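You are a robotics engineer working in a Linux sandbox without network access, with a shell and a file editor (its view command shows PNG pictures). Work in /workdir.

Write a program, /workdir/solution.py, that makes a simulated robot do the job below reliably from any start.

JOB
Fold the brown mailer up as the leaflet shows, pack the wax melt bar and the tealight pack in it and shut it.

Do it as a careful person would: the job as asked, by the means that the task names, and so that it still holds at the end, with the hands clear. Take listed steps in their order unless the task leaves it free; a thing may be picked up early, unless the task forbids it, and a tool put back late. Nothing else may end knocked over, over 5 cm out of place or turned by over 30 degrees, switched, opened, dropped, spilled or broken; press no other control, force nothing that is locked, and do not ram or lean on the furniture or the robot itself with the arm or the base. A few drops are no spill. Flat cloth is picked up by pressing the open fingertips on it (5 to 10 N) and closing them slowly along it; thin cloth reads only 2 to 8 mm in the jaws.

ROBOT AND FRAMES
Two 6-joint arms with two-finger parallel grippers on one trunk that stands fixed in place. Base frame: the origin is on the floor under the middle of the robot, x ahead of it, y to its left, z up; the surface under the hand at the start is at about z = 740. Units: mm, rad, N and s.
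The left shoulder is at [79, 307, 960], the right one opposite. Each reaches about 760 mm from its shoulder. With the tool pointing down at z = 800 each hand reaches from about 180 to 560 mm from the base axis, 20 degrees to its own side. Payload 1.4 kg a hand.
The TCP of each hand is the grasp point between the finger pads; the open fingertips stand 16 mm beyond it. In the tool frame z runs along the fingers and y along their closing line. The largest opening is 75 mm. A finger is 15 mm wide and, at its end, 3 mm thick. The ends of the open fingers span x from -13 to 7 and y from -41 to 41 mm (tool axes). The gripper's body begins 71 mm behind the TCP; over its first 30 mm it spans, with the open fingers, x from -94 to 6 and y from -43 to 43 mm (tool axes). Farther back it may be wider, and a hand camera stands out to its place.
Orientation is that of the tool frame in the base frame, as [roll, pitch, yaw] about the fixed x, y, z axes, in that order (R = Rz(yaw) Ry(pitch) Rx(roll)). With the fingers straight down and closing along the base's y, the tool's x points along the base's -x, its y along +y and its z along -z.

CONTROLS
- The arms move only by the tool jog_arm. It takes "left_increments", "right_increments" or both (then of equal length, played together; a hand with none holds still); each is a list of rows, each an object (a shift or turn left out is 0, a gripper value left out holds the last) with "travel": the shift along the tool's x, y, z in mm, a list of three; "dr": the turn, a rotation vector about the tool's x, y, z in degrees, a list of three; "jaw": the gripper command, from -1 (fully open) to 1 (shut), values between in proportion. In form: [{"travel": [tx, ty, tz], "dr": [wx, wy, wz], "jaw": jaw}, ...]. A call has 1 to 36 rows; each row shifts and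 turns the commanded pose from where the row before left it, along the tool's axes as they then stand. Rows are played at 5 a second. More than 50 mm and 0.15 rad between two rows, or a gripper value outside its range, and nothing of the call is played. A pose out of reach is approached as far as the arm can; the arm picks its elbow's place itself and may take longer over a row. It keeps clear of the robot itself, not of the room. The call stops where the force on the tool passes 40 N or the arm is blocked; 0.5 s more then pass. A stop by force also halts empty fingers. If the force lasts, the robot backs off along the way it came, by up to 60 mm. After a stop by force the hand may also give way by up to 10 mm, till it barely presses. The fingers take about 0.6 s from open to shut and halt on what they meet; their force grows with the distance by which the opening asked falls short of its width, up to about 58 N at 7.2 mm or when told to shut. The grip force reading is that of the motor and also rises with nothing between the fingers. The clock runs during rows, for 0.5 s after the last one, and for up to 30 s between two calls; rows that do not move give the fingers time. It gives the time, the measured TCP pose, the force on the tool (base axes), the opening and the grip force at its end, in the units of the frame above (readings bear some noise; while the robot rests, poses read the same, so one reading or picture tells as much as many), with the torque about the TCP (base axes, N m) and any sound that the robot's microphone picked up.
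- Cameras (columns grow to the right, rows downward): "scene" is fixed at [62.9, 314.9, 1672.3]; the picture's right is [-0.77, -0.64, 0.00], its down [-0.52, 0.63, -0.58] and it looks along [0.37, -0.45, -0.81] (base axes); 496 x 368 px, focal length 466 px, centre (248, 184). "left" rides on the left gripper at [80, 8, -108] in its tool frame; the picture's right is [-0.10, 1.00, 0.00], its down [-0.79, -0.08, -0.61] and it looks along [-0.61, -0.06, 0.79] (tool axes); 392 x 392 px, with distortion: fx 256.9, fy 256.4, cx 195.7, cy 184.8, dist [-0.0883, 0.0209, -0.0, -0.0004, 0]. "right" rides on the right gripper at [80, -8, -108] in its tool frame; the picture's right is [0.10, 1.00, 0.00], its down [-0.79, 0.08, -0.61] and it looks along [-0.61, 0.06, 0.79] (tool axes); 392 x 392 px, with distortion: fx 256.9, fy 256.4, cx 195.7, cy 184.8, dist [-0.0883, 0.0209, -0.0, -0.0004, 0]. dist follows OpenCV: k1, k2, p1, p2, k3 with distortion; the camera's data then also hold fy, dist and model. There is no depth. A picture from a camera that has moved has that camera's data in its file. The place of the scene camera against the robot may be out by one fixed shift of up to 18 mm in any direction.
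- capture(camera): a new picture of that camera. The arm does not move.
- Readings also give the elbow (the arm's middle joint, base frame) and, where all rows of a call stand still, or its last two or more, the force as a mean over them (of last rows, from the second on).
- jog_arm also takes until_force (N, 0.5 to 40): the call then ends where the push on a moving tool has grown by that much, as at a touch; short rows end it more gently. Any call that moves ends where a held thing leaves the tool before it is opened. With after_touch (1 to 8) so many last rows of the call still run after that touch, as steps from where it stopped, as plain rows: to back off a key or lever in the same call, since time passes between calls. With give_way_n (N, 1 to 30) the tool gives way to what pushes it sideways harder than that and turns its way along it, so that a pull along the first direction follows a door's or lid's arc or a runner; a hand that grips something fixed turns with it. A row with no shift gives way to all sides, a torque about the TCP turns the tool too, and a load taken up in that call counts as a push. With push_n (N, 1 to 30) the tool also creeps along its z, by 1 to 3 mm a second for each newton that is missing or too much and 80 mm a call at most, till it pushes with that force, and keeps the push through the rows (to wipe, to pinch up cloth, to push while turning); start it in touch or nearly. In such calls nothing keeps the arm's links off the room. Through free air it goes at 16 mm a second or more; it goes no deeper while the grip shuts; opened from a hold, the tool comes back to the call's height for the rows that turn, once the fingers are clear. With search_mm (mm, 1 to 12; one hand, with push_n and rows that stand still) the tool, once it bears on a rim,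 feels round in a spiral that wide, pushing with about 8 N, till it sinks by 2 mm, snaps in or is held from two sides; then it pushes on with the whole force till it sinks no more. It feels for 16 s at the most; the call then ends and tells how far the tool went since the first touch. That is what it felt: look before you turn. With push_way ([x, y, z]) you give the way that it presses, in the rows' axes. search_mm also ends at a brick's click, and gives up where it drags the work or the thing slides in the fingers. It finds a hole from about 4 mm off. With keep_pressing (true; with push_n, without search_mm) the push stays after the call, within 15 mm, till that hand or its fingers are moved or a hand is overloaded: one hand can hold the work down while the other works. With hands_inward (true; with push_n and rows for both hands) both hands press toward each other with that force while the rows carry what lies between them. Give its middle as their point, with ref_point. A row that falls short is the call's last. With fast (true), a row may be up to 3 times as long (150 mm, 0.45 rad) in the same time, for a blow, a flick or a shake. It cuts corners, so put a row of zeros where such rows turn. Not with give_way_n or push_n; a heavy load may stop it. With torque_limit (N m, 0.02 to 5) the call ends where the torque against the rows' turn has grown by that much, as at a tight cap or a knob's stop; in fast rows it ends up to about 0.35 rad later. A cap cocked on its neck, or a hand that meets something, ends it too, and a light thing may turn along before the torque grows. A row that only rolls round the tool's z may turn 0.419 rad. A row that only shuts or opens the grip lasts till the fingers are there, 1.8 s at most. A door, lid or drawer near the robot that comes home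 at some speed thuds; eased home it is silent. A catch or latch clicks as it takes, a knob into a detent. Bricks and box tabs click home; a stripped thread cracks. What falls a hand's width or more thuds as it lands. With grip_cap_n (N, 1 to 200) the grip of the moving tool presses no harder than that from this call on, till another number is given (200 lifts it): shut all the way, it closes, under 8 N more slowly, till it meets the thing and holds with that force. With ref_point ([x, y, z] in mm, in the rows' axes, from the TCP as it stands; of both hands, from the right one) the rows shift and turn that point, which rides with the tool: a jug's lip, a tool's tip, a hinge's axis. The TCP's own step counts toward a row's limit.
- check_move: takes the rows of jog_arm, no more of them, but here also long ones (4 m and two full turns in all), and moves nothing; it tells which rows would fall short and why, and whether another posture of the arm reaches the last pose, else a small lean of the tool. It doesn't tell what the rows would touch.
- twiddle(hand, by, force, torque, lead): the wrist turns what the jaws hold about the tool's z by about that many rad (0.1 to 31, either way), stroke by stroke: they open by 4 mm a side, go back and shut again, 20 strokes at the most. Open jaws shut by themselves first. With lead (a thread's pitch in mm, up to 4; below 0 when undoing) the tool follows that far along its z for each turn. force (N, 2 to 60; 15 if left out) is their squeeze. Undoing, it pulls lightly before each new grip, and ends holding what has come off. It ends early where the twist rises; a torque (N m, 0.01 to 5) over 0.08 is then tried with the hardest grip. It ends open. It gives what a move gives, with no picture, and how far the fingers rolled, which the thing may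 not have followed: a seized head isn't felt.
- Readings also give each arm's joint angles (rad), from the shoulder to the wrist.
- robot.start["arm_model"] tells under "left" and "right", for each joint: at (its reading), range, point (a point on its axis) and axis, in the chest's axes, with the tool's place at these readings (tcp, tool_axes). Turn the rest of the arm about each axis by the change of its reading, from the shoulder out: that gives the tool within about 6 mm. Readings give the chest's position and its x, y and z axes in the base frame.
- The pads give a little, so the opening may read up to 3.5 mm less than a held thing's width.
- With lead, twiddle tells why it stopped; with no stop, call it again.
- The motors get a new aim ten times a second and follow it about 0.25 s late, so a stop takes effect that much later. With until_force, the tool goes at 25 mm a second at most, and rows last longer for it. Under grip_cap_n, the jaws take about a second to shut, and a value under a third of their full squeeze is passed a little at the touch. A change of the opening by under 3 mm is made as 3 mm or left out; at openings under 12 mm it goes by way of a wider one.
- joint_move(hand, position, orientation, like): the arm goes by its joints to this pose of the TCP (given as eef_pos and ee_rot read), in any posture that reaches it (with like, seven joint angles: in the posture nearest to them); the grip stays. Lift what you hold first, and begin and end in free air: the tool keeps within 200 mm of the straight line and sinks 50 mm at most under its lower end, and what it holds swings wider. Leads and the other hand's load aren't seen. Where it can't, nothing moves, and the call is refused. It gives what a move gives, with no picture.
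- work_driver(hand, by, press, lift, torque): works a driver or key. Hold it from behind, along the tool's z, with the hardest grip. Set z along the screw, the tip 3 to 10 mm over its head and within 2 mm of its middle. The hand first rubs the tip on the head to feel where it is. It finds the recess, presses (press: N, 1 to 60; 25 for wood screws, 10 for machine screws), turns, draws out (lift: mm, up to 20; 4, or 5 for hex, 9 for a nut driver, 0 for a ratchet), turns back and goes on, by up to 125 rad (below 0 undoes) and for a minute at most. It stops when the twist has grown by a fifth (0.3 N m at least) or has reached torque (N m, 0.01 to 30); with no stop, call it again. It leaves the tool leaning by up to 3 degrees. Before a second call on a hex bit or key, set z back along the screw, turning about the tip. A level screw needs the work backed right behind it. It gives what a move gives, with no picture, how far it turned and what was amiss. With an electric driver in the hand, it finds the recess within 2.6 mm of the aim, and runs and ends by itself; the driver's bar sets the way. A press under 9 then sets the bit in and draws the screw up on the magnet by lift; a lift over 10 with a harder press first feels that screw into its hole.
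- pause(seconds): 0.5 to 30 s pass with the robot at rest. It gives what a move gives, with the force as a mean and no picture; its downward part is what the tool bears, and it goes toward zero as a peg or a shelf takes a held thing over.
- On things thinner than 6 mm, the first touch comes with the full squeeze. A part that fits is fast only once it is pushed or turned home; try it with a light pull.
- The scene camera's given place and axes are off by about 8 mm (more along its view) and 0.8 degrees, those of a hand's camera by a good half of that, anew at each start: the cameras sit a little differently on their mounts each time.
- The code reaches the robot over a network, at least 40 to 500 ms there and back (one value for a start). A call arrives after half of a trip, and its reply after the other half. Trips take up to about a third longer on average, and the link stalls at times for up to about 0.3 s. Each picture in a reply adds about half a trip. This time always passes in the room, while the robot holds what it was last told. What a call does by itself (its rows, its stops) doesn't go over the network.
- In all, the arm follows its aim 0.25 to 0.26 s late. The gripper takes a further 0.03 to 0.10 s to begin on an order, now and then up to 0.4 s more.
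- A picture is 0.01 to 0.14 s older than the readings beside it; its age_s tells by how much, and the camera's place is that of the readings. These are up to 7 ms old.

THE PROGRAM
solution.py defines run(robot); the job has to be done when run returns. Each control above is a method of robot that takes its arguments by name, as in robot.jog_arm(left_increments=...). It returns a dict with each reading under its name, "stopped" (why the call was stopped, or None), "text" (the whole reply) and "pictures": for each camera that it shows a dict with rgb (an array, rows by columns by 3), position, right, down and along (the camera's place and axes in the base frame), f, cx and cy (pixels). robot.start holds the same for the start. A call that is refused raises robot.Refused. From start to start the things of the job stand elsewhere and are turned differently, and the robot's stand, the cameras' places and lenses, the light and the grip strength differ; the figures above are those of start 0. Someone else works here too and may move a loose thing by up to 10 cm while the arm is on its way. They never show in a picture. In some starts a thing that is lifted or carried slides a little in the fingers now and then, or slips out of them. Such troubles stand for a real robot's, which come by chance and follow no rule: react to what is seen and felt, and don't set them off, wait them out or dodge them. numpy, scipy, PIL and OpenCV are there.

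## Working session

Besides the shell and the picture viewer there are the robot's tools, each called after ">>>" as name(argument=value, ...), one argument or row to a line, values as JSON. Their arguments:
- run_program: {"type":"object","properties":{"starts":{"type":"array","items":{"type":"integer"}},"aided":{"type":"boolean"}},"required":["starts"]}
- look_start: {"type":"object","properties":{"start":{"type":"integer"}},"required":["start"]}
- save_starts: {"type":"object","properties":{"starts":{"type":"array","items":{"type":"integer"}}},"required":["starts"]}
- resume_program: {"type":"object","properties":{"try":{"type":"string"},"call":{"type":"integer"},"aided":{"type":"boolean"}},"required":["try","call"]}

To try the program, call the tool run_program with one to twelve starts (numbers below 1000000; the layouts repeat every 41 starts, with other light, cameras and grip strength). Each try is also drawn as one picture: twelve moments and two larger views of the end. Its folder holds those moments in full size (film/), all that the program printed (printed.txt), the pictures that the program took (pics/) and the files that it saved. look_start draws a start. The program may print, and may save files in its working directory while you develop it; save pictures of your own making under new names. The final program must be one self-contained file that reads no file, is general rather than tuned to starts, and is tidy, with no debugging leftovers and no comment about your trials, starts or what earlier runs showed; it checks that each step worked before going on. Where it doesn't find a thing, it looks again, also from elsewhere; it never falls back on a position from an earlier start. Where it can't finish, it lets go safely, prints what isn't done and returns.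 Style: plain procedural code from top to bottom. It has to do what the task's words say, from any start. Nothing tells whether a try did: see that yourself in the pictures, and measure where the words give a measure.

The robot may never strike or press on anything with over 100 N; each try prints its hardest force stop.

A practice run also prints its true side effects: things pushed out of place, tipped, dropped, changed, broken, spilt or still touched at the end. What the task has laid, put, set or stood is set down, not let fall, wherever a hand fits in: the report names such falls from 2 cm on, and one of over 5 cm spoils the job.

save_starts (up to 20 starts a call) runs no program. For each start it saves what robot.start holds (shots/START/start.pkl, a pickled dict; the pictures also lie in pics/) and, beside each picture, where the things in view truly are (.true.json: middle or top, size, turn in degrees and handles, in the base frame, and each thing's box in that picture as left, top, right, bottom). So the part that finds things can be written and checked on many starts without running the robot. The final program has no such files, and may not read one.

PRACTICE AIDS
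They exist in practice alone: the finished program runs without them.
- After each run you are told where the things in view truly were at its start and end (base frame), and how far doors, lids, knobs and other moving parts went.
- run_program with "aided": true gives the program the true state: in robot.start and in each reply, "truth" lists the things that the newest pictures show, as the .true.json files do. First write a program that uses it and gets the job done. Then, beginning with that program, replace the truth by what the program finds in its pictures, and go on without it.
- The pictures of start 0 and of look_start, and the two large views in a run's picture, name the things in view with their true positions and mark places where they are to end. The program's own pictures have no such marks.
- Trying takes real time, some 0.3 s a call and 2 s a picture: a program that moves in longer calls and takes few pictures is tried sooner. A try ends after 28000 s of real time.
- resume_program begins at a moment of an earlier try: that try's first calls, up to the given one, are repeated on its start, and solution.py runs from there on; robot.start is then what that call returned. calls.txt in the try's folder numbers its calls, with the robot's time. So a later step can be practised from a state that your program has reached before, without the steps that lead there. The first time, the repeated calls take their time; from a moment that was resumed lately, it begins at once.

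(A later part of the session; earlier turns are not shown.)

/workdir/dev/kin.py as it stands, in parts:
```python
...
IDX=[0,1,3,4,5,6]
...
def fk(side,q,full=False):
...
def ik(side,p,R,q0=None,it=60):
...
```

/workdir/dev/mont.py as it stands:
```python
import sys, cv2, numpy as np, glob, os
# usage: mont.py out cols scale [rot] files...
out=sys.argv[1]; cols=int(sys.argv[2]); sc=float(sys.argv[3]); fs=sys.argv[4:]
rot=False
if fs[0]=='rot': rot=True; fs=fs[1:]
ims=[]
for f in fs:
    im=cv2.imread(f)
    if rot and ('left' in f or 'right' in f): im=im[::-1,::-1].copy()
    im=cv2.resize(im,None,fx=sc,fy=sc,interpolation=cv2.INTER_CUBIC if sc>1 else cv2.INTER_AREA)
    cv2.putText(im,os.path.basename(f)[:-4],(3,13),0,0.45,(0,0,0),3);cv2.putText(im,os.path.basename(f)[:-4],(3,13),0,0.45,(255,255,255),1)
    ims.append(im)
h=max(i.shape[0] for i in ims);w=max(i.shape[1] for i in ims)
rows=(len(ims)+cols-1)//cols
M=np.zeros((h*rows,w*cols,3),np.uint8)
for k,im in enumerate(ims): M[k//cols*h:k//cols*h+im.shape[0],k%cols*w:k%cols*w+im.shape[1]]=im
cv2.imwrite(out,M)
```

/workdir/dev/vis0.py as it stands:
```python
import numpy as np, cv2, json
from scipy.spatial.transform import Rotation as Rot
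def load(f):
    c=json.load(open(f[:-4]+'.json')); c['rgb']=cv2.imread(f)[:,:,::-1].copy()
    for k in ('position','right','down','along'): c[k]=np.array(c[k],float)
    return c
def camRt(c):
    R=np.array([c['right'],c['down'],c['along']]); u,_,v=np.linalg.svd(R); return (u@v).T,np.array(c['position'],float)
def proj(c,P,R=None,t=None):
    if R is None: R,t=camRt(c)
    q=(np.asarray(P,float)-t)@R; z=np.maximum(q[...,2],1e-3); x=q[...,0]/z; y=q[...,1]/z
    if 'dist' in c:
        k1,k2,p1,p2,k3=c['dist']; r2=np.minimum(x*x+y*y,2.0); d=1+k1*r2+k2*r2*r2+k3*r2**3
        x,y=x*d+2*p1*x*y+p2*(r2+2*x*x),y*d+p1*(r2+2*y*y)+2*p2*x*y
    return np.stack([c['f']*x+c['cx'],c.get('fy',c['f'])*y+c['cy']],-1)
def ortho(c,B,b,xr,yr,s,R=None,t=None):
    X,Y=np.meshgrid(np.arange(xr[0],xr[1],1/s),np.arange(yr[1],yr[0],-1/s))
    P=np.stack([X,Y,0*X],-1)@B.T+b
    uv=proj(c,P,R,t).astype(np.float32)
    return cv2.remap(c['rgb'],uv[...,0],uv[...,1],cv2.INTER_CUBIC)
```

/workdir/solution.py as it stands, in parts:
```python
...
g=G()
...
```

View /workdir/v/m.png

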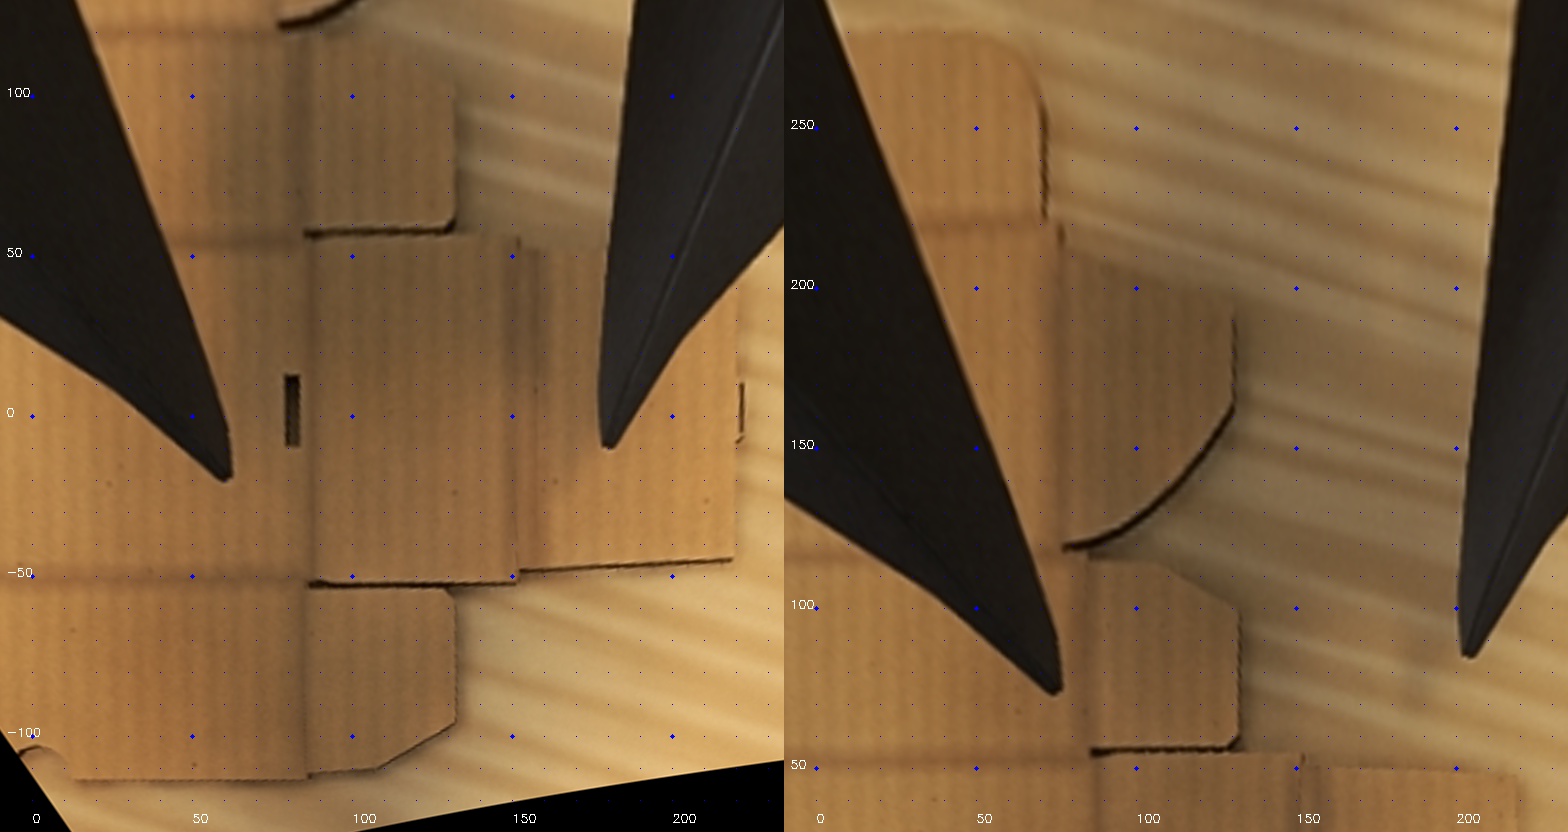

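```bash
cd /workdir/dev; cat > plot.py <<'E'
import numpy as np, cv2
COL=[(200,0,0),(0,0,220),(0,150,0),(0,0,0),(200,0,200),(0,160,200)]
def panel(series,w=380,h=170,yr=None,title=''):
    im=np.full((h,w,3),255,np.uint8)
    S=[(np.arange(len(s)),np.asarray(s,float)) if np.ndim(s)==1 else (np.asarray(s[0],float),np.asarray(s[1],float)) for s in series]
    x0=min(s[0].min() for s in S);x1=max(s[0].max() for s in S)
    y0,y1=yr or (min(np.nanmin(s[1]) for s in S),max(np.nanmax(s[1]) for s in S))
    T=lambda x,y:(int(30+(x-x0)/(x1-x0+1e-9)*(w-35)),int(h-8-(y-y0)/(y1-y0+1e-9)*(h-20)))
    st=10**np.floor(np.log10((y1-y0)/2+1e-9)); st*=1 if (y1-y0)/st<8 else 2
    for y in np.arange(np.ceil(y0/st)*st,y1+1e-9,st):
        cv2.line(im,T(x0,y),T(x1,y),(150,150,150) if abs(y)<1e-9 else (220,220,220)); cv2.putText(im,f'{round(y,4):g}',(0,T(0,y)[1]+3),0,0.33,(0,0,0))
    for k,(x,y) in enumerate(S):
        for a,b in zip(x,y):
            if np.isfinite(b): cv2.circle(im,T(a,b),2 if k==0 else 1,COL[k%6],-1)
    cv2.putText(im,title,(35,10),0,0.38,(0,0,0))
    return im
def grid(P,cols,out='/workdir/v/m.png'):
    P=P+[np.full_like(P[0],255)]*(-len(P)%cols)
    cv2.imwrite(out,np.vstack([np.hstack(P[i:i+cols]) for i in range(0,len(P),cols)]))
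E
cat > t2.py <<'E'
import kin, pickle, numpy as np
from kin import *
from plot import *
P={}
col=0
for run in ['006_start9','006_start20']:
    L=pickle.load(open(f'../runs/{run}/log.pkl','rb')); kin.AM=L['am']; L=L['log']
    for s in ['left','right']:
        qm=np.array([[l['r'][s+'_joint angles'][i] for i in IDX] for l in L])
        fe=np.array([fk(s,q)[0]-l['r'][s+'_eef_pos'] for q,l in zip(qm,L)])
        qr=np.array([ik(s,np.array(l['r'][s+'_eef_pos']),Rot.from_euler('xyz',l['r'][s+'_ee_rot']).as_matrix(),q)[0] for q,l in zip(qm,L)])
        qc=np.array([ik(s,*l['cmd'][s],q)[0] for q,l in zip(qm,L)])
        print(run,s,'fk err',fe.mean(0).round(2),fe.std(0).round(2),(qr-qm).std(0).round(4))
        for j in range(6):
            d=np.diff(qc[:,j],prepend=qc[0,j])
            P[j,col]=panel([np.degrees(qc-qr)[:,j],np.clip(np.degrees(d),-1,1)],title=f'{run} {s} j{j+1}')
        col+=1
grid([P[j,c] for j in range(6) for c in range(4)],4)
E
python3 t2.py
```

```text
006_start9 left fk err [-0.01  0.05  0.07] [0.25 0.23 0.23] [0.0008 0.0008 0.0009 0.001  0.001  0.001 ]
006_start9 right fk err [ 0.06  0.01 -0.04] [0.28 0.22 0.24] [0.0007 0.0009 0.001  0.0009 0.001  0.001 ]
006_start20 left fk err [-0.08  0.06 -0.06] [0.31 0.24 0.26] [0.0008 0.0009 0.0011 0.0012 0.0009 0.0009]
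006_start20 right fk err [ 0.05  0.   -0.04] [0.28 0.22 0.24] [0.0008 0.0009 0.0011 0.0011 0.0009 0.001 ]
```

View /workdir/v/m.png

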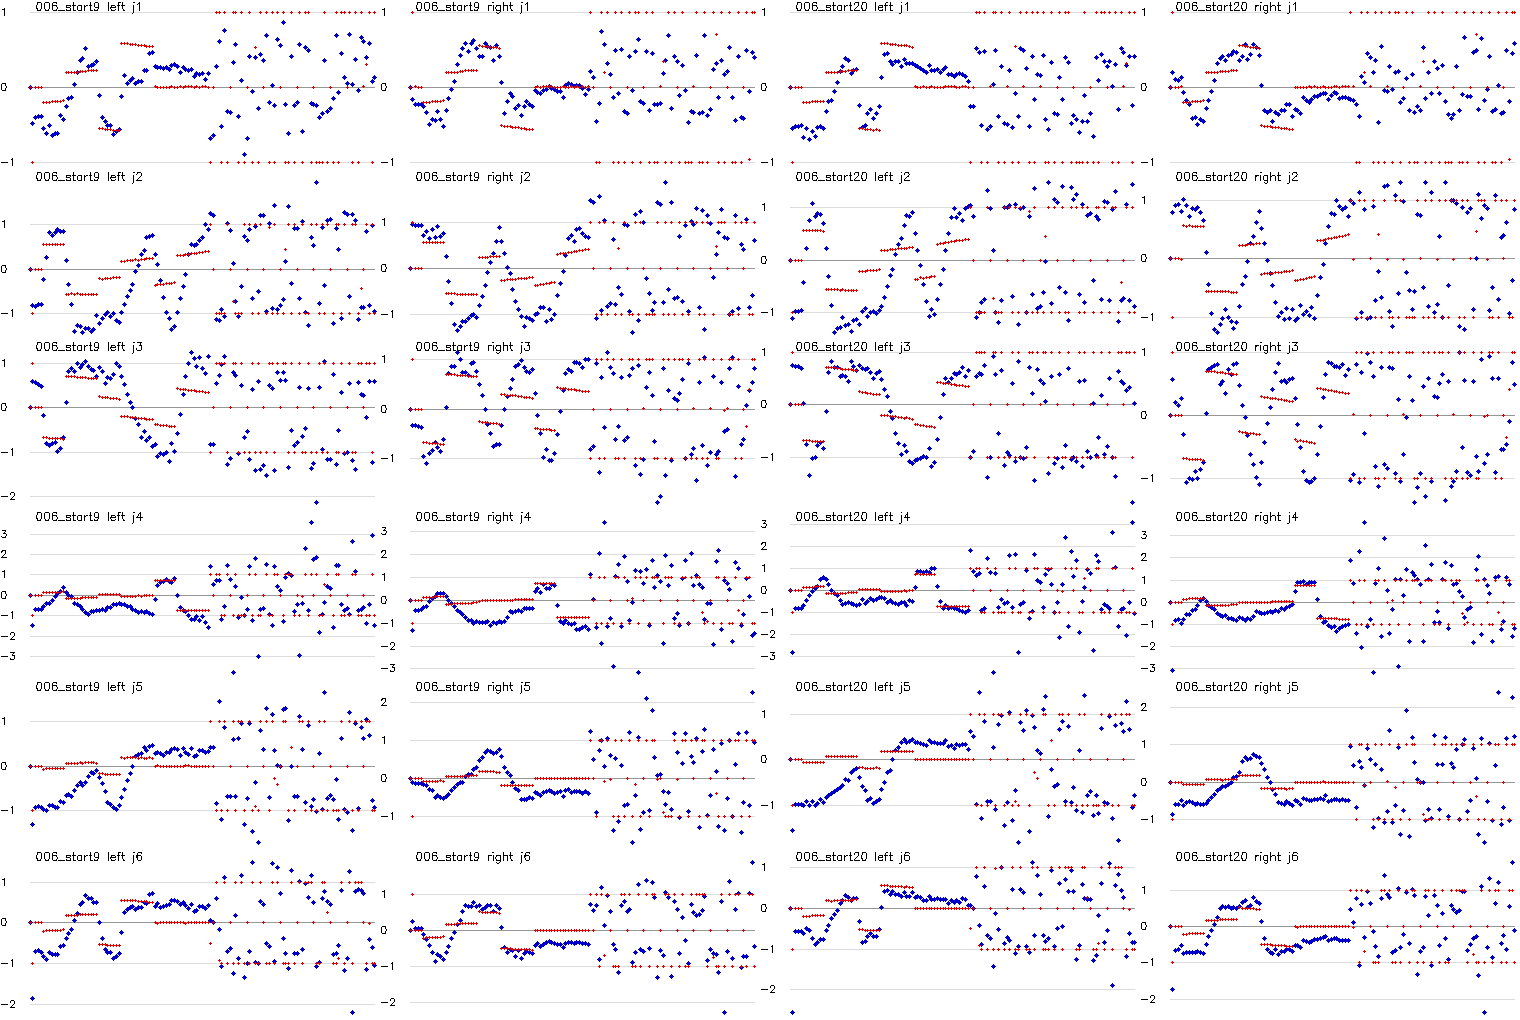

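```bash
cd /workdir/dev; cat > t3.py <<'E'
import kin, pickle, numpy as np
from kin import *
np.set_printoptions(precision=2,suppress=True,linewidth=200)
for run in ['006_start9','006_start20']:
    L=pickle.load(open(f'../runs/{run}/log.pkl','rb')); kin.AM=L['am']; L=L['log']
    for s in ['left','right']:
        E=[];T=[];D=[];prev=None
        for l in L:
            q=np.array([l['r'][s+'_joint angles'][i] for i in IDX]); qc=ik(s,*l['cmd'][s],q)[0]
            P,R,pts,axs=fk(s,q,True)
            J=np.vstack([np.cross(axs,P-pts).T/1000,axs.T])
            if l['tag'][:2] in('ax','pa'):
                T.append(J.T@np.r_[l['r'][s+'_force'],l['r'][s+'_ft_torque']]); E.append(qc-q); D.append(qc-prev)
            prev=qc
        E=np.array(E);T=np.array(T);D=np.array(D)
        print(run,s,'kp',np.array([np.polyfit(E[:,j],T[:,j],1)[0] for j in range(6)]),'off',np.array([np.polyfit(E[:,j],T[:,j],1)[1] for j in range(6)]),'res',np.array([np.std(T[:,j]-np.polyval(np.polyfit(E[:,j],T[:,j],1),E[:,j])) for j in range(6)]))
        print('   lag hi',np.degrees(np.percentile(E,93,0)),'lo',np.degrees(np.percentile(E,7,0)))
E
python3 t3.py; python3 - <<'E'
import pickle
L=pickle.load(open('/workdir/runs/006_start9/log.pkl','rb'))['log']
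print([round(b['t']-a['t'],2) for a,b in zip(L,L[1:])][:20]); print(L[3]['r'].keys())
E
```

```text
006_start9 left kp [ -41.06   12.17 -100.81   28.33    9.08  -10.22] off [-0.06  0.12  0.08  0.18  0.07 -0.02] res [0.18 0.62 0.64 0.95 0.15 0.08]
   lag hi [0.38 0.97 1.03 0.68 0.38 0.58] lo [-0.58 -1.33 -1.05 -1.06 -0.89 -0.78]
006_start9 right kp [ -46.19    8.67 -104.51   30.59   10.08  -10.32] off [ 0.04  0.03  0.04  0.16  0.01 -0.  ] res [0.17 0.59 0.65 0.91 0.15 0.07]
   lag hi [0.49 0.9  0.97 0.62 0.64 0.71] lo [-0.41 -1.15 -0.95 -1.06 -0.53 -0.69]
006_start20 left kp [ -37.98   12.15 -112.46   32.92    6.97  -10.43] off [-0.1   0.11 -0.3   0.09  0.09 -0.04] res [0.18 0.57 0.53 0.93 0.14 0.07]
   lag hi [0.4  1.02 0.7  0.87 0.41 0.37] lo [-0.6  -1.21 -1.08 -0.86 -1.   -0.76]
006_start20 right kp [ -43.88    5.66 -103.93   19.36    8.03   -9.81] off [ 0.07 -0.01 -0.15  0.06 -0.01  0.01] res [0.2  0.57 0.61 0.9  0.15 0.08]
   lag hi [0.47 0.9  0.84 0.88 0.59 0.64] lo [-0.42 -1.11 -1.04 -1.06 -0.6  -0.71]
[3.1, 1.9, 1.8, 1.8, 1.2, 1.0, 1.0, 1.1, 1.1, 1.0, 1.1, 1.0, 1.1, 1.0, 1.1, 1.0, 1.1, 1.0, 1.0, 1.1]
dict_keys(['stopped', 'time_s', 'left_eef_pos', 'left_ee_rot', 'left_force', 'left_mean force', 'left_ft_torque', 'left_opening', 'left_finger_force', 'left_joint angles', 'left_elbow', 'right_eef_pos', 'right_ee_rot', 'right_force', 'right_mean force', 'right_ft_torque', 'right_opening', 'right_finger_force', 'right_joint angles', 'right_elbow', 'chest position', 'chest axes'])
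```

```bash
cd /workdir/dev; grep -n "cmd" ../runs/005_start0/printed.txt | tail -4; cat > t4.py <<'E'
from vis0 import *
DOWN=np.diag([-1.,1,-1])
ims=[];s=5
for f,p,Rr,pl in [('031',[405,-102.9,891.5],Rot.from_rotvec(np.radians([-0.8,0,0.3])).as_matrix()@DOWN,'xz'),('033',[401,-103.8,892.2],Rot.from_rotvec(np.radians([-1.3,.9,-.7])).as_matrix()@Rot.from_euler('z',90,degrees=True).as_matrix()@DOWN,'yz')]:
    c=load(f'../runs/005_start0/pics/{f}_left.png')
    B=np.stack([Rr[:,0] if pl=='xz' else Rr[:,1],-Rr[:,2],Rr[:,1]],1)
    xr=(-110,40) if pl=='xz' else (-75,75); yr=(-40,130)
    im=ortho(c,B,np.array(p),xr,yr,s)[:,:,::-1]
    im=(255*(im/255.)**0.6).astype(np.uint8).copy()
    T=lambda x,y:(int((x-xr[0])*s),int((yr[1]-y)*s))
    for x in range(-110,80,10):
        for y in range(yr[0],yr[1],10): cv2.circle(im,T(x,y),3 if x%50==0 and y%50==0 else 1,(255,0,0) if x or y else (0,0,255),-1)
    ims.append(im)
cv2.imwrite('../v/m.png',np.hstack(ims))
E
python3 t4.py
```

```text
14:t=32.2 left cmd [400. 120. 900.] err [-4.7  6.4  1. ] rot [0.9 0.4 1.1] F [-5.5, 1.9, -0.1] op 74.9 
15:t=34.8 right cmd [ 400. -100.  900.] err [ 5.  -2.9 -8.5] rot [-0.8 -0.   0.3] F [7.6, 4.3, 0.0] op 0.0 
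16:t=39.4 right cmd [ 400. -100.  900.] err [ 1.  -3.8 -7.8] rot [-1.3  0.9 -0.7] F [7.4, 5.0, 1.1] op 0.0 
17:t=41.8 right cmd [ 400. -100.  900.] err [ 1.2 -3.7 -7.8] rot [-1.3  0.8 -0.6] F [6.8, 4.4, 0.1] op 74.9 
```

View /workdir/v/m.png

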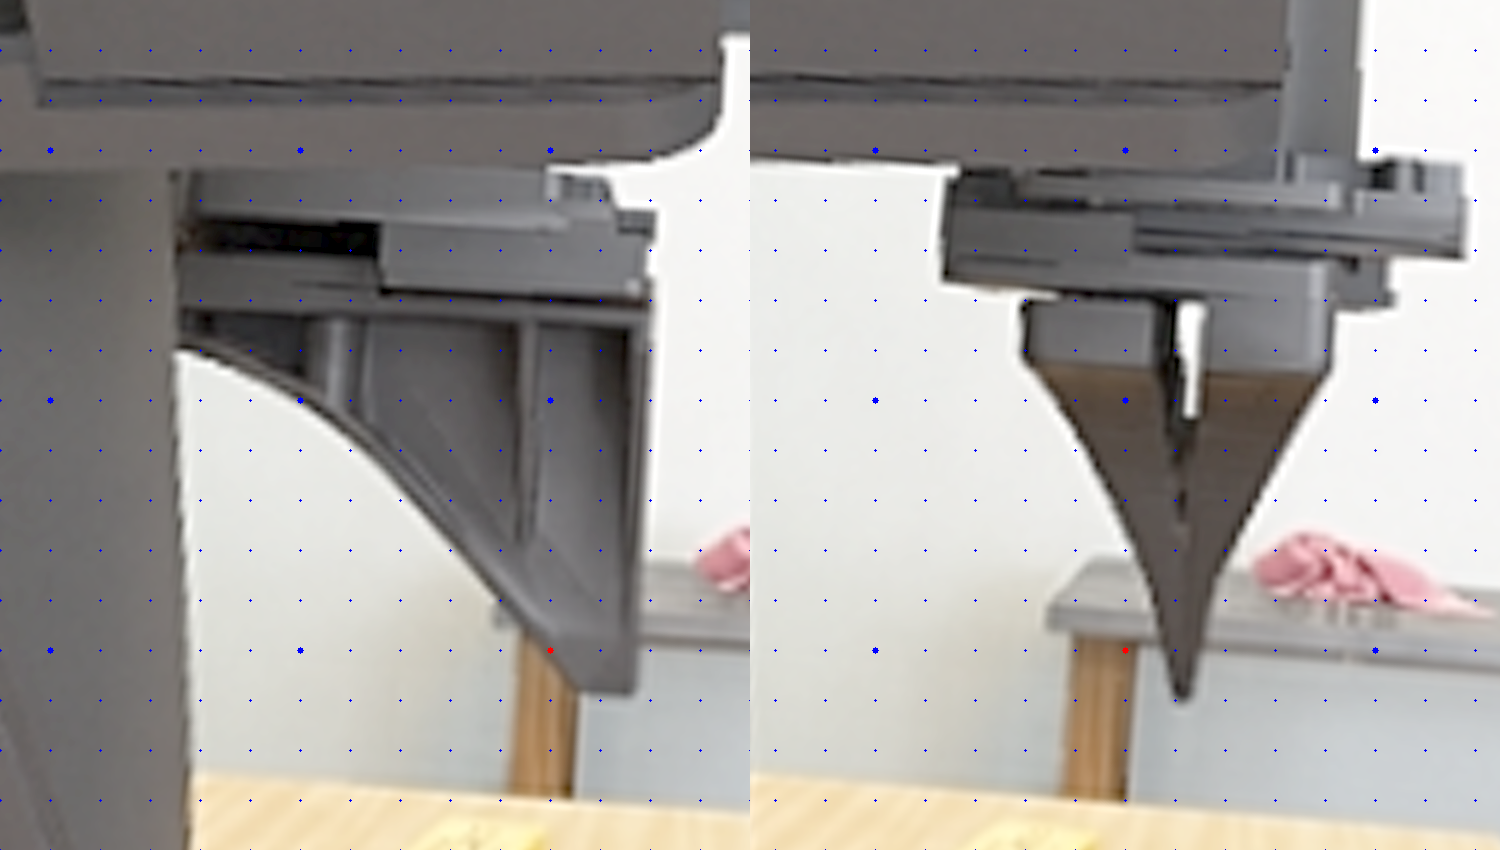

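```bash
cd /workdir/dev; cat > motion.py <<'E'
import numpy as np
import cv2
from types import SimpleNamespace
from scipy.spatial.transform import Rotation

# ---------------------------------------------------------------- geometry

SIDES = ("left", "right")
TABLE_Z = 740.0
EX, EY, EZ = np.eye(3)


def vec(*values):
    return np.array(values, float)


def unit(v):
    v = np.asarray(v, float)
    return v / np.linalg.norm(v)


def turn(rotvec):
    return cv2.Rodrigues(np.asarray(rotvec, float))[0]


def rotvec_of(matrix):
    return Rotation.from_matrix(matrix).as_rotvec()


def about(axis, degrees):
    return turn(unit(axis) * np.radians(degrees))


def frame(rotation=np.eye(3), origin=(0, 0, 0)):
    result = np.eye(4)
    result[:3, :3], result[:3, 3] = rotation, origin
    return result


def apply(transform, points):
    return np.asarray(points, float) @ transform[:3, :3].T + transform[:3, 3]


def invert(transform):
    return frame(transform[:3, :3].T, -transform[:3, :3].T @ transform[:3, 3])


def blend(a, b, share):
    rotation = a[:3, :3] @ turn(share * rotvec_of(a[:3, :3].T @ b[:3, :3]))
    return frame(rotation, a[:3, 3] + share * (b[:3, 3] - a[:3, 3]))


def tool(point, along, edge):
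    """Fingertip pose: fingers pointing `along`, their straight edge facing `edge`."""
    z = unit(along)
    x = unit(edge - z * (z @ edge))
    return frame(np.stack([x, np.cross(z, x), z], 1), point)


# ---------------------------------------------------------------- arms

JOINTS = [0, 1, 3, 4, 5, 6]
TIP = frame(origin=(0, 0, 16))
STIFFNESS = vec(80, 80, 80, 10, 10, 10)
LAG = np.radians([0.45, 0.95, 0.87, 0.85, 0.75, 0.65])
SAG = np.radians([0.0, -0.12, -0.05, -0.15, 0.0, 0.0])
ROW_MM, ROW_RAD = 46.0, 0.14

state = SimpleNamespace()


class Trouble(Exception):
    """A step did not work and cannot be repeated."""


def set_up(robot):
    state.robot, state.reply, state.arms = robot, robot.start, {}
    chest = vec(*robot.start["chest position"])
    for side in SIDES:
        model = robot.start["arm_model"][side]
        home = frame(Rotation.from_matrix(np.array(model["tool_axes"]).T).as_matrix(), model["tcp"] + chest)
        arm = SimpleNamespace(
            at=np.array(model["at"])[JOINTS], limits=np.array(model["range"])[JOINTS],
            points=np.array(model["point"])[JOINTS] + chest,
            axes=np.array([unit(model["axis"][j]) for j in JOINTS]), home=home @ TIP,
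            jaw=-1.0, error=np.eye(4), lean=np.zeros(6))
        state.arms[side] = arm
        arm.aim = read_tip(side)
        arm.goal = read_joints(side)


def forward(side, q):
    """Fingertip pose, Jacobian and joint places at the joint angles q."""
    arm = state.arms[side]
    rotation, shift = np.eye(3), np.zeros(3)
    points, axes = np.empty((6, 3)), np.empty((6, 3))
    for j in range(6):
        points[j], axes[j] = rotation @ arm.points[j] + shift, rotation @ arm.axes[j]
        rotation = rotation @ turn(arm.axes[j] * (q[j] - arm.at[j]))
        shift = points[j] - rotation @ arm.points[j]
    pose = frame(rotation, shift) @ arm.home
    return pose, np.vstack([np.cross(axes, pose[:3, 3] - points).T, axes.T]), points


def inverse(side, pose, q, margin=0.035):
    """Joint angles for a fingertip pose; where it is out of reach the lean gives way, not the place."""
    low, high = state.arms[side].limits.T + [[margin], [-margin]]
    low = np.maximum(low, [-9, -9, 0.42, -9, -9, -9])
    weight = vec(1, 1, 1, 25, 25, 25)
    q = np.clip(q, low, high)
    for _ in range(60):
        now, jacobian, _ = forward(side, q)
        miss = np.r_[pose[:3, 3] - now[:3, 3], cv2.Rodrigues(pose[:3, :3] @ now[:3, :3].T)[0].ravel()]
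        jacobian = jacobian * weight[:, None]
        for _ in range(3):
            step = np.linalg.solve(jacobian.T @ jacobian + 2.0 * np.eye(6), jacobian.T @ (miss * weight))
            stuck = ((q <= low) & (step < 0)) | ((q >= high) & (step > 0))
            if not stuck.any():
                break
            jacobian[:, stuck] = 0
        q = np.clip(q + step * min(1.0, 0.3 / (np.abs(step).max() + 1e-9)), low, high)
        if np.abs(step).max() < 1e-4:
            break
    return q, np.linalg.norm(miss[:3]), np.degrees(np.linalg.norm(miss[3:]))


def read_tip(side):
    rotation = Rotation.from_euler("xyz", state.reply[side + "_ee_rot"]).as_matrix()
    return frame(rotation, state.reply[side + "_eef_pos"]) @ TIP


def read_joints(side):
    return inverse(side, read_tip(side), np.array(state.reply[side + "_joint angles"])[JOINTS], -0.05)[0]


def tip(side):
    """Where the fingertips are, with the measured error of this arm taken out."""
    return state.arms[side].error @ read_tip(side)


def goal(side):
    return state.arms[side].error @ forward(side, state.arms[side].goal)[0]


def jaw_for(opening):
    return float(np.clip(1 - opening / 37.5, -1, 1))


def way(pose, force=(0, 0, 0), opening=None):
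    return SimpleNamespace(pose=pose, force=np.asarray(force, float), opening=opening)


def plan_rows(side, ways, counts):
    """Rows that lead through the waypoints; each joint is led by its friction and by the wanted force."""
    arm = state.arms[side]
    rows, q, start, force = [], arm.goal, goal(side), getattr(arm, "force", np.zeros(3))
    undo = invert(arm.error)
    for point, count in zip(ways, counts):
        for k in range(1, count + 1):
            new, _, _ = inverse(side, undo @ blend(start, point.pose, k / count), q)
            arm.lean = np.clip(arm.lean + (new - q) / np.radians(0.12), -1, 1)
            q = new
            torque = forward(side, q)[1][:3].T @ (force + (point.force - force) * k / count) / 1000
            order = np.clip(q + LAG * arm.lean + SAG + torque / STIFFNESS, *(arm.limits.T + [[0.005], [-0.005]]))
            rows.append((forward(side, order)[0], point.opening))
        start, force = point.pose, point.force
    arm.goal, arm.force = q, force
    return rows


def play(rows, **options):
    """Send absolute fingertip aims, row by row, as increments; long rows are split."""
    increments = {side: [] for side in rows}
    for k in range(len(next(iter(rows.values())))):
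        steps = {side: invert(state.arms[side].aim @ invert(TIP)) @ rows[side][k][0] @ invert(TIP) for side in rows}
        parts = max(int(np.ceil(max(np.linalg.norm(step[:3, 3]) / ROW_MM,
                                    np.linalg.norm(rotvec_of(step[:3, :3])) / ROW_RAD, 1e-9))) for step in steps.values())
        for side, step in steps.items():
            arm = state.arms[side]
            arm.aim, opening = rows[side][k]
            if opening is not None:
                arm.jaw = jaw_for(opening)
            for part in range(parts):
                piece = invert(blend(np.eye(4), step, part / parts)) @ blend(np.eye(4), step, (part + 1) / parts)
                increments[side].append({"travel": piece[:3, 3].tolist(), "jaw": arm.jaw,
                                         "dr": np.degrees(rotvec_of(piece[:3, :3])).tolist()})
    total = len(next(iter(increments.values())))
    for first in range(0, total, 36):
        state.reply = state.robot.jog_arm(**{side + "_increments": part[first:first + 36]
                                             for side, part in increments.items()}, **options)
        if state.reply["stopped"]:
            print("STOP", state.reply["stopped"])
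            raise Trouble(state.reply["stopped"])


def move(speed=100, rest=0, options={}, **hands):
    """Move one or both hands through poses or waypoints at `speed` mm/s."""
    paths = {}
    for side, path in hands.items():
        path = path if isinstance(path, list) else [path]
        paths[side] = [way(point) if isinstance(point, np.ndarray) else point for point in path]
    length = max(len(path) for path in paths.values())
    counts = np.ones(length, int)
    for side, path in paths.items():
        path += [path[-1]] * (length - len(path))
        poses = [goal(side)] + [point.pose for point in path]
        for k, (a, b) in enumerate(zip(poses, poses[1:])):
            span = max(np.linalg.norm(b[:3, 3] - a[:3, 3]), 200 * np.linalg.norm(rotvec_of(a[:3, :3].T @ b[:3, :3])))
            counts[k] = max(counts[k], int(np.ceil(span / (speed / 5) - 0.2)))
    rows = {side: plan_rows(side, path, counts) for side, path in paths.items()}
    play({side: part + [part[-1]] * rest for side, part in rows.items()}, **options)


def felt(side):
    """Force of the fingertips on the work, from the give of the joints."""
    arm = state.arms[side]
    q = read_joints(side)
    order = inverse(side, arm.aim, q, -0.05)[0]
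    torque = STIFFNESS * (order - q - SAG)
    doubt = STIFFNESS * LAG
    jacobian = forward(side, q)[1][:3].T / 1000
    return np.linalg.lstsq(jacobian / doubt[:, None], torque / doubt, rcond=None)[0]
E
cat > dbg.py <<'E'

# ---- development helpers
import pickle, time
np.set_printoptions(precision=1,suppress=True,linewidth=200)
def truth():
    return {t['name'].replace('brown mailer ',''):t for t in state.reply.get('truth',[])}
def true_box():
    t=truth()['brown mailer']; return frame(about(EZ,t['yaw']),[t['centre'][0],t['centre'][1],740.])
def angles():
    ab=lambda n:''.join(w[0] for w in n.split())
    return ' '.join(f"{ab(n)}={t['now']:.0f}" for n,t in sorted(truth().items()) if 'now' in t and abs(t['now'])>0.9)
def show(side,tag='',B=None):
    B=state.B if B is None else B
    t=invert(B)@tip(side); g=invert(B)@goal(side); m=truth().get('brown mailer')
    print(f"{tag} {side[0]} goal",g[:3,3],'err',t[:3,3]-g[:3,3],'felt',B[:3,:3].T@felt(side),'|',(m['centre'],m['yaw'],m['tilt']) if m else '',angles())
def cap(c):
    r=state.robot.capture(camera=c); state.reply['truth']=r.get('truth',[]); return r['pictures'][c]
E
cat > e4.py <<'E'
def run(robot):
    set_up(robot); B=state.B=true_box()
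    T=lambda p,a,e: B@tool(vec(*p),vec(*a),vec(*e))
    hold=lambda z: T((-30,20,z),(0.45,0.1,-1),(-1,-0.6,0))
    a=(-0.2,0.6,-1); e=(1,0,0)
    move(speed=150,left=way(hold(60),opening=0),right=way(T((30,-135,60),a,e),opening=0))
    show('left');show('right')
    cap('scene')
    for z in (20,10,5,0,-5):
        move(speed=40,left=hold(z),right=T((30,-135,z),a,e)); show('left');show('right'); print(state.reply['left_force'],state.reply['right_force'])
    move(speed=40,left=way(hold(3),(0,0,-8)),right=way(T((30,-135,-2),a,e))); show('left');show('right'); print(state.reply['left_force'],state.reply['right_force'])
    cap('right')
    for y in (-125,-118,-112,-106,-100):
        move(speed=30,right=T((30,y,-2),a,e)); show('right')
    cap('right')
    for z in (2,6,10,15,20,30):
        move(speed=30,right=T((30,-100+z/3,z),a,e)); show('right')
    cap('right'); cap('scene')
E
cat > b.sh <<'E'
#!/bin/bash
cd /workdir/dev; cat "$@" > ../solution.py
E
chmod +x b.sh; ./b.sh motion.py dbg.py e4.py
```

```text
(no output)
```

>>> run_program(
  starts=[35],
  aided=true,
)

```text
start 35: the program ran to its end; ended at 24 s after 23 calls; force stops 0; side effects: order box is still touched; picture: runs/007_start35/film.png
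truly, at the start (base frame, mm): brown mailer middle [486.0, 11.0, 741.0], turned -92.0 degrees; wax melt bar middle [470.0, 294.0, 749.0], turned -107.0 degrees; brown mailer inside top [490.0, 10.0, 743.0], turned -92.0 degrees; tealight pack middle [482.0, -339.0, 749.0], turned -95.0 degrees; brown mailer left front ear middle [407.0, 120.0, 741.0], turned to -0.0 degrees (shut 90.0, open 0.0); brown mailer front wall middle [403.0, 13.0, 741.0], turned to 0.0 degrees (shut 90.0, open 0.0); brown mailer left outer wall middle [489.0, 130.0, 741.0], turned to -0.0 degrees (shut 90.0, open 0.0); brown mailer left wall top middle [490.0, 165.0, 741.0], turned to -0.0 degrees (shut 90.0, open 0.0); brown mailer left inner wall middle [491.0, 199.0, 741.0], turned to -0.0 degrees (shut 90.0, open 0.0); brown mailer right front ear middle [401.0, -95.0, 741.0], turned to -0.0 degrees (shut 90.0, open 0.0); brown mailer left back ear middle [570.0, 116.0, 741.0], turned to 0.0 degrees (shut 90.0, open 0.0); brown mailer back wall middle [569.0, 8.0, 741.0], turned to -0.0 degrees (shut 90.0, open 0.0); brown mailer right outer wall middle [482.0, -109.0, 741.0], turned to -0.0 degrees (shut 90.0, open 0.0); brown mailer right wall top middle [481.0, -144.0, 741.0], turned to -0.0 degrees (shut 90.0, open 0.0); brown mailer right back ear middle [564.0, -99.0, 741.0], turned to 0.0 degrees (shut 90.0, open 0.0); brown mailer right inner wall middle [480.0, -178.0, 741.0], turned to -0.0 degrees (shut 90.0, open 0.0)
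truly, at the end (base frame, mm): brown mailer middle [492.0, 14.0, 741.0], turned -90.0 degrees; wax melt bar middle [470.0, 294.0, 749.0], turned -107.0 degrees; brown mailer inside top [496.0, 14.0, 743.0], turned -90.0 degrees; tealight pack middle [482.0, -339.0, 749.0], turned -95.0 degrees; brown mailer front wall middle [409.0, 13.0, 741.0], turned to -0.0 degrees (shut 90.0, open 0.0); brown mailer back wall middle [575.0, 14.0, 741.0], turned to 0.0 degrees (shut 90.0, open 0.0); brown mailer left outer wall middle [491.0, 134.0, 742.0], turned to 0.0 degrees (shut 90.0, open 0.0); brown mailer right front ear middle [411.0, -94.0, 742.0], turned to 0.0 degrees (shut 90.0, open 0.0); brown mailer left back ear middle [573.0, 122.0, 742.0], turned to 0.0 degrees (shut 90.0, open 0.0); brown mailer left wall top middle [491.0, 168.0, 742.0], turned to -0.0 degrees (shut 90.0, open 0.0); brown mailer left front ear middle [410.0, 121.0, 742.0], turned to 0.0 degrees (shut 90.0, open 0.0); brown mailer right outer wall middle [492.0, -106.0, 742.0], turned to 0.0 degrees (shut 90.0, open 0.0); brown mailer lid middle [656.0, 14.0, 741.0], turned to -0.0 degrees (shut 90.0, open 0.0); brown mailer left inner wall middle [491.0, 202.0, 742.0], turned to -0.0 degrees (shut 90.0, open 0.0); brown mailer right back ear middle [574.0, -93.0, 742.0], turned to 0.0 degrees (shut 90.0, open 0.0); brown mailer left lid wing middle [655.0, 115.0, 742.0], turned to 0.0 degrees (shut 90.0, open 0.0)
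truly, parts that move: brown mailer left front ear turns from 90 (shut) to 0 (open) degrees: -0 at the start, -0 to -0 on the way, 0 at the end; brown mailer front wall turns from 90 (shut) to 0 (open) degrees: 0 at the start, 0 to 0 on the way, -0 at the end; brown mailer left outer wall turns from 90 (shut) to 0 (open) degrees: -0 at the start, -0 to -0 on the way, 0 at the end; brown mailer left wall top turns from 90 (shut) to 0 (open) degrees: -0 at the start, -0 to -0 on the way, -0 at the end; brown mailer left inner wall turns from 90 (shut) to 0 (open) degrees: -0 at the start, -0 to -0 on the way, -0 at the end; brown mailer right front ear turns from 90 (shut) to 0 (open) degrees: -0 at the start, -0 to -0 on the way, 0 at the end; brown mailer left back ear turns from 90 (shut) to 0 (open) degrees: 0 at the start, 0 to 0 on the way, 0 at the end; brown mailer back wall turns from 90 (shut) to 0 (open) degrees: -0 at the start, -0 to -0 on the way, 0 at the end
[-1.2 -2.3  1.4] felt [-0.3  2.2 -2.1] | ([486.0, 11.0, 741.0], -92.0, 0) 
[0.9, -0.7, 2.5] [0.1, 0.5, 3.1]
 l goal [-30.  20.  10.] err [-0.6  2.   2.8] felt [ 1.   0.4 -3. ] | ([486.0, 11.0, 741.0], -92.0, 0) 
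 r goal [  30. -135.   10.] err [-0.7 -3.   1.1] felt [-0.1  2.1 -2.1] | ([486.0, 11.0, 741.0], -92.0, 0) 
[0.3, -1.0, 2.5] [-0.7, 1.1, 3.1]
 l goal [-30.  20.   5.] err [-0.4  2.   4.4] felt [ 1.1  0.5 -3.4] | ([486.0, 11.0, 741.0], -92.0, 0) 
 r goal [  30. -135.    5.] err [-1.  -2.9  1.9] felt [-0.1  2.2 -2.3] | ([486.0, 11.0, 741.0], -92.0, 0) 
[0.2, -0.5, 2.9] [-1.0, 0.4, 2.5]
 l goal [-30.  20.   0.] err [-0.2  1.9  4.9] felt [ 1.2  0.6 -3.6] | ([486.0, 11.0, 741.0], -92.0, 0) 
 r goal [  30. -135.    0.] err [-0.6 -3.1  1.2] felt [-0.3  2.4 -2.4] | ([486.0, 11.0, 741.0], -92.0, 0) 
[-0.4, 0.3, 3.5] [0.1, 0.1, 3.6]
 l goal [-30.  20.  -5.] err [-0.2  1.9  9.5] felt [ 1.7  1.  -5. ] | ([486.0, 11.0, 741.0], -92.0, 0) 
 r goal [  30. -135.   -5.] err [-0.9 -1.9  4.1] felt [-0.3  2.4 -2.7] | ([486.0, 11.0, 741.0], -92.0, 0) 
[-2.7, 0.8, 5.7] [-2.9, 0.0, 6.8]
 l goal [-30.  20.   3.] err [-1.1  1.7  1.2] felt [-0.9 -1.  -3.9] | ([486.0, 11.0, 741.0], -92.0, 0) 
 r goal [  30. -135.   -2.] err [-1.1 -2.1  1.9] felt [ 0.9 -1.1  1.8] | ([486.0, 11.0, 741.0], -92.0, 0) 
[-5.9, 1.6, 4.5] [0.3, 0.2, -0.7]
 r goal [  30. -125.   -2.] err [-0.2  2.8  2.1] felt [-0.   1.  -2.9] | ([486.0, 11.0, 741.0], -92.0, 0) 
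 r goal [  30. -118.   -2.] err [-0.6  1.7  3.3] felt [ 0.   1.7 -3.8] | ([486.0, 11.0, 741.0], -92.0, 0) 
 r goal [  30. -112.   -2.] err [-0.6 -3.5  2.9] felt [-0.3  4.1 -6.4] | ([486.0, 11.0, 742.0], -92.0, 0) 
 r goal [  30. -106.   -2.] err [-0.2 -6.2  3.3] felt [-0.4  5.1 -7.5] | ([488.0, 12.0, 741.0], -91.0, 0) 
 r goal [  30. -100.   -2.] err [-0.7 -4.7  3.9] felt [-0.6  5.  -7.3] | ([491.0, 14.0, 741.0], -90.0, 0) 
 r goal [ 30.  -99.3   2. ] err [ 0.1 -0.1  0.8] felt [-0.1  0.2 -0.3] | ([492.0, 14.0, 741.0], -90.0, 0) 
 r goal [ 30. -98.   6.] err [ 1.7 -0.  -2.6] felt [ 0.1 -1.   1.2] | ([492.0, 14.0, 741.0], -90.0, 0) 
 r goal [ 30.  -96.7  10. ] err [ 1.3 -1.1 -2.2] felt [ 0.3 -0.7  0.7] | ([492.0, 14.0, 741.0], -90.0, 0) 
 r goal [ 30. -95.  15.] err [ 0.7 -0.1 -1.8] felt [ 0.2 -0.8  0.7] | ([492.0, 14.0, 741.0], -90.0, 0) 
 r goal [ 30.  -93.3  20. ] err [ 1.3 -1.  -2.4] felt [ 0.2 -0.7  0.5] | ([492.0, 14.0, 741.0], -90.0, 0) 
 r goal [ 30. -90.  30.] err [-0.3  0.5 -1.4] felt [ 0.2 -0.8  0.6] | ([492.0, 14.0, 741.0], -90.0, 0)
```

```bash
cd /workdir/dev; P=../runs/007_start35/pics; ls $P/*.png | xargs -n1 basename | tr '\n' ' '; head -8 ../runs/007_start35/printed.txt; F=($(ls $P/*right.png)); S=($(ls $P/*scene.png)); python3 mont.py ../v/m.png 3 1.2 rot ${F[@]:1} ${S[@]:1}
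```

```text
000_left.png 000_right.png 000_scene.png 002_scene.png 010_right.png 017_right.png 025_right.png 026_scene.png  l goal [-30.  20.  60.] err [0.3 3.  4.8] felt [ 0.3 -0.3 -1. ] | ([486.0, 11.0, 741.0], -92.0, 0) 
 r goal [  30. -135.   60.] err [-5.9 -1.3  0.7] felt [-0.3  1.8 -0.1] | ([486.0, 11.0, 741.0], -92.0, 0) 
 l goal [-30.  20.  20.] err [-0.1  2.1  3.5] felt [ 1.2  0.6 -3.2] | ([486.0, 11.0, 741.0], -92.0, 0) 
 r goal [  30. -135.   20.] err [-1.2 -2.3  1.4] felt [-0.3  2.2 -2.1] | ([486.0, 11.0, 741.0], -92.0, 0) 
[0.9, -0.7, 2.5] [0.1, 0.5, 3.1]
 l goal [-30.  20.  10.] err [-0.6  2.   2.8] felt [ 1.   0.4 -3. ] | ([486.0, 11.0, 741.0], -92.0, 0) 
 r goal [  30. -135.   10.] err [-0.7 -3.   1.1] felt [-0.1  2.1 -2.1] | ([486.0, 11.0, 741.0], -92.0, 0) 
[0.3, -1.0, 2.5] [-0.7, 1.1, 3.1]
```

View /workdir/v/m.png

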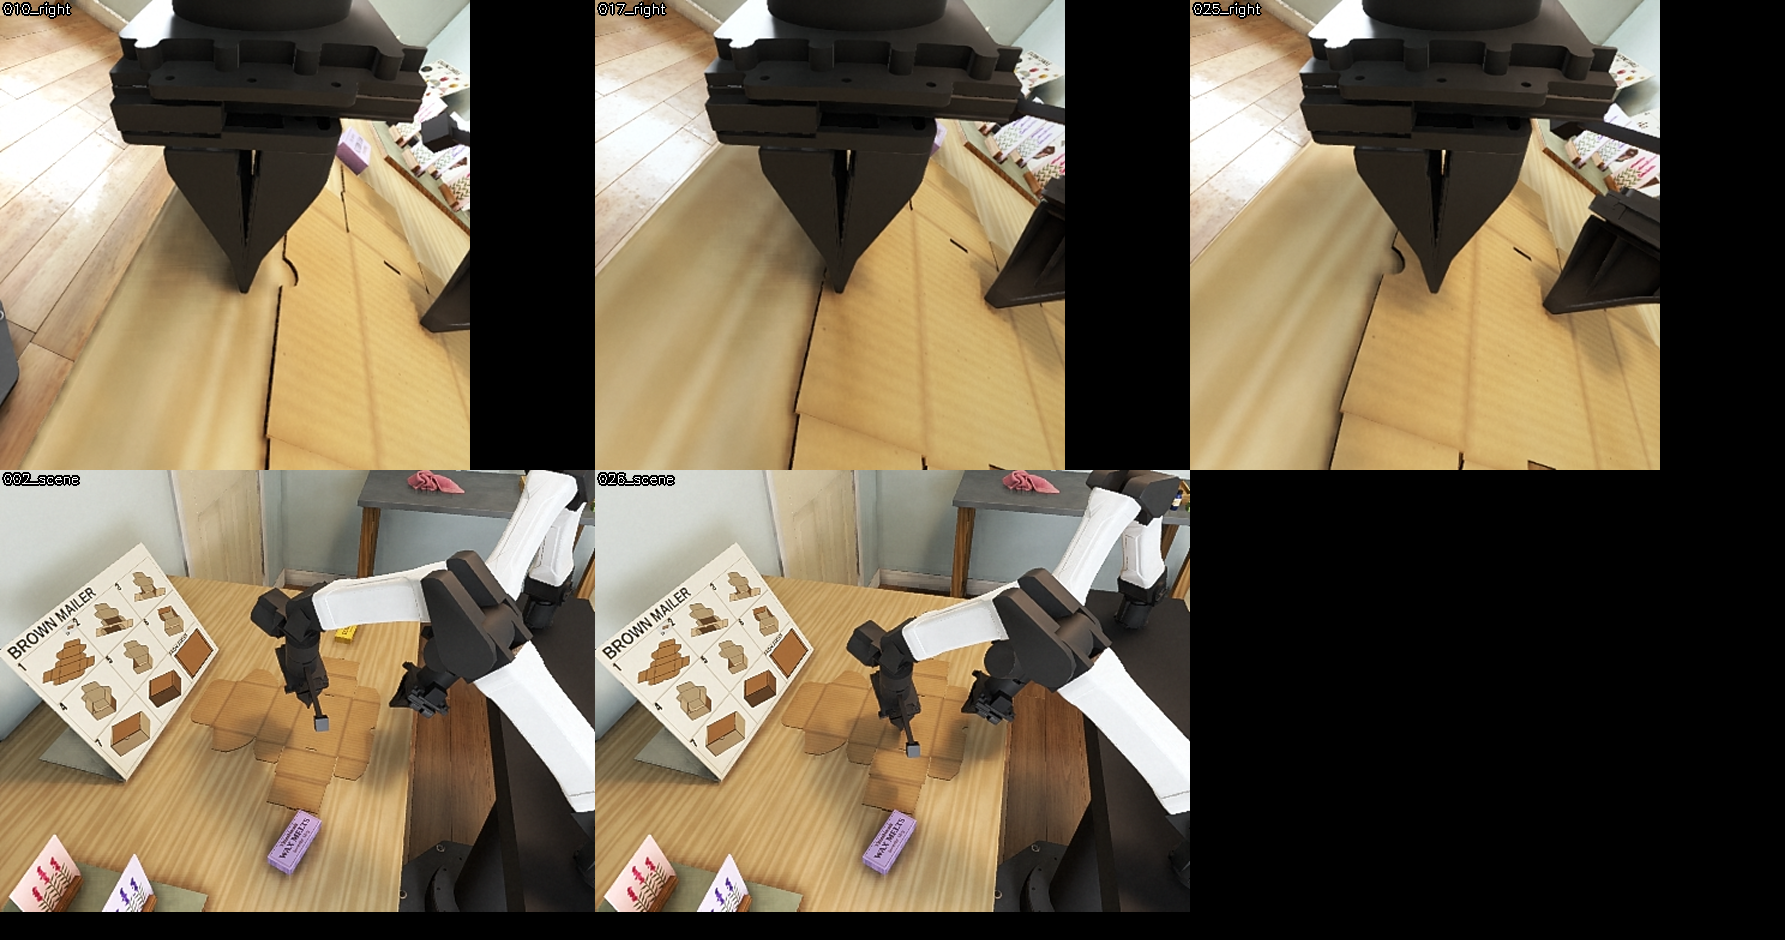

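```bash
cd /workdir/dev; cat > e5.py <<'E'
def run(robot):
    set_up(robot); B=state.B=true_box()
    T=lambda p,a,e: B@tool(vec(*p),vec(*a),vec(*e))
    hold=lambda z: T((-20,0,z),(0.3,0.1,-1),(-1,-1,0))
    th=np.radians(25); a=vec(-np.sin(th),0,-np.cos(th)); n=vec(-np.cos(th),0,np.sin(th)); op=50
    S=lambda x,z: T(vec(x,-25,z)+n*op/2,a,(0,-1,0))
    move(speed=150,left=way(hold(60),opening=0),right=way(S(235,60),opening=op))
    move(speed=60,left=hold(15),right=S(235,15)); move(speed=30,left=hold(-2),right=S(235,-3),rest=2); show('left');show('right')
    log=[]
    p=tip('left')
    rng=np.random.default_rng(0)
    for k in range(16):
        N=5+20*rng.random(); F=vec(*(rng.uniform(-.2,.2,2)*N),-N)
        move(left=way(p,F),rest=3)
        q=read_joints('left'); o=inverse('left',state.arms['left'].aim,q,-0.05)[0]; J=forward('left',q)[1].copy(); J[:3]/=1000
        w=np.r_[state.reply['left_force'],state.reply['left_ft_torque']]
        print(F,w[:3],w[3:]*10,np.degrees(o-q),tip('left')[:3,3]-p[:3,3],truth()['brown mailer']['centre'])
        log.append((F,w,o-q,J))
    pickle.dump(log,open('log.pkl','wb'))
    move(left=way(p,(0,0,-15)),rest=3); show('left')
    cap('right')
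    z0=(invert(B)@tip('right'))[2,3]-n[2]*op/2; print('z0',z0)
    for x in (228,222,216,210,204):
        move(speed=30,right=S(x,z0-1.5)); show('right')
    cap('right')
    for z in (1,4,8,12,18,25,35):
        move(speed=30,right=S(204-z/4,z0+z)); show('right')
    cap('right'); cap('scene')
E
./b.sh motion.py dbg.py e5.py
```

```text
(no output)
```

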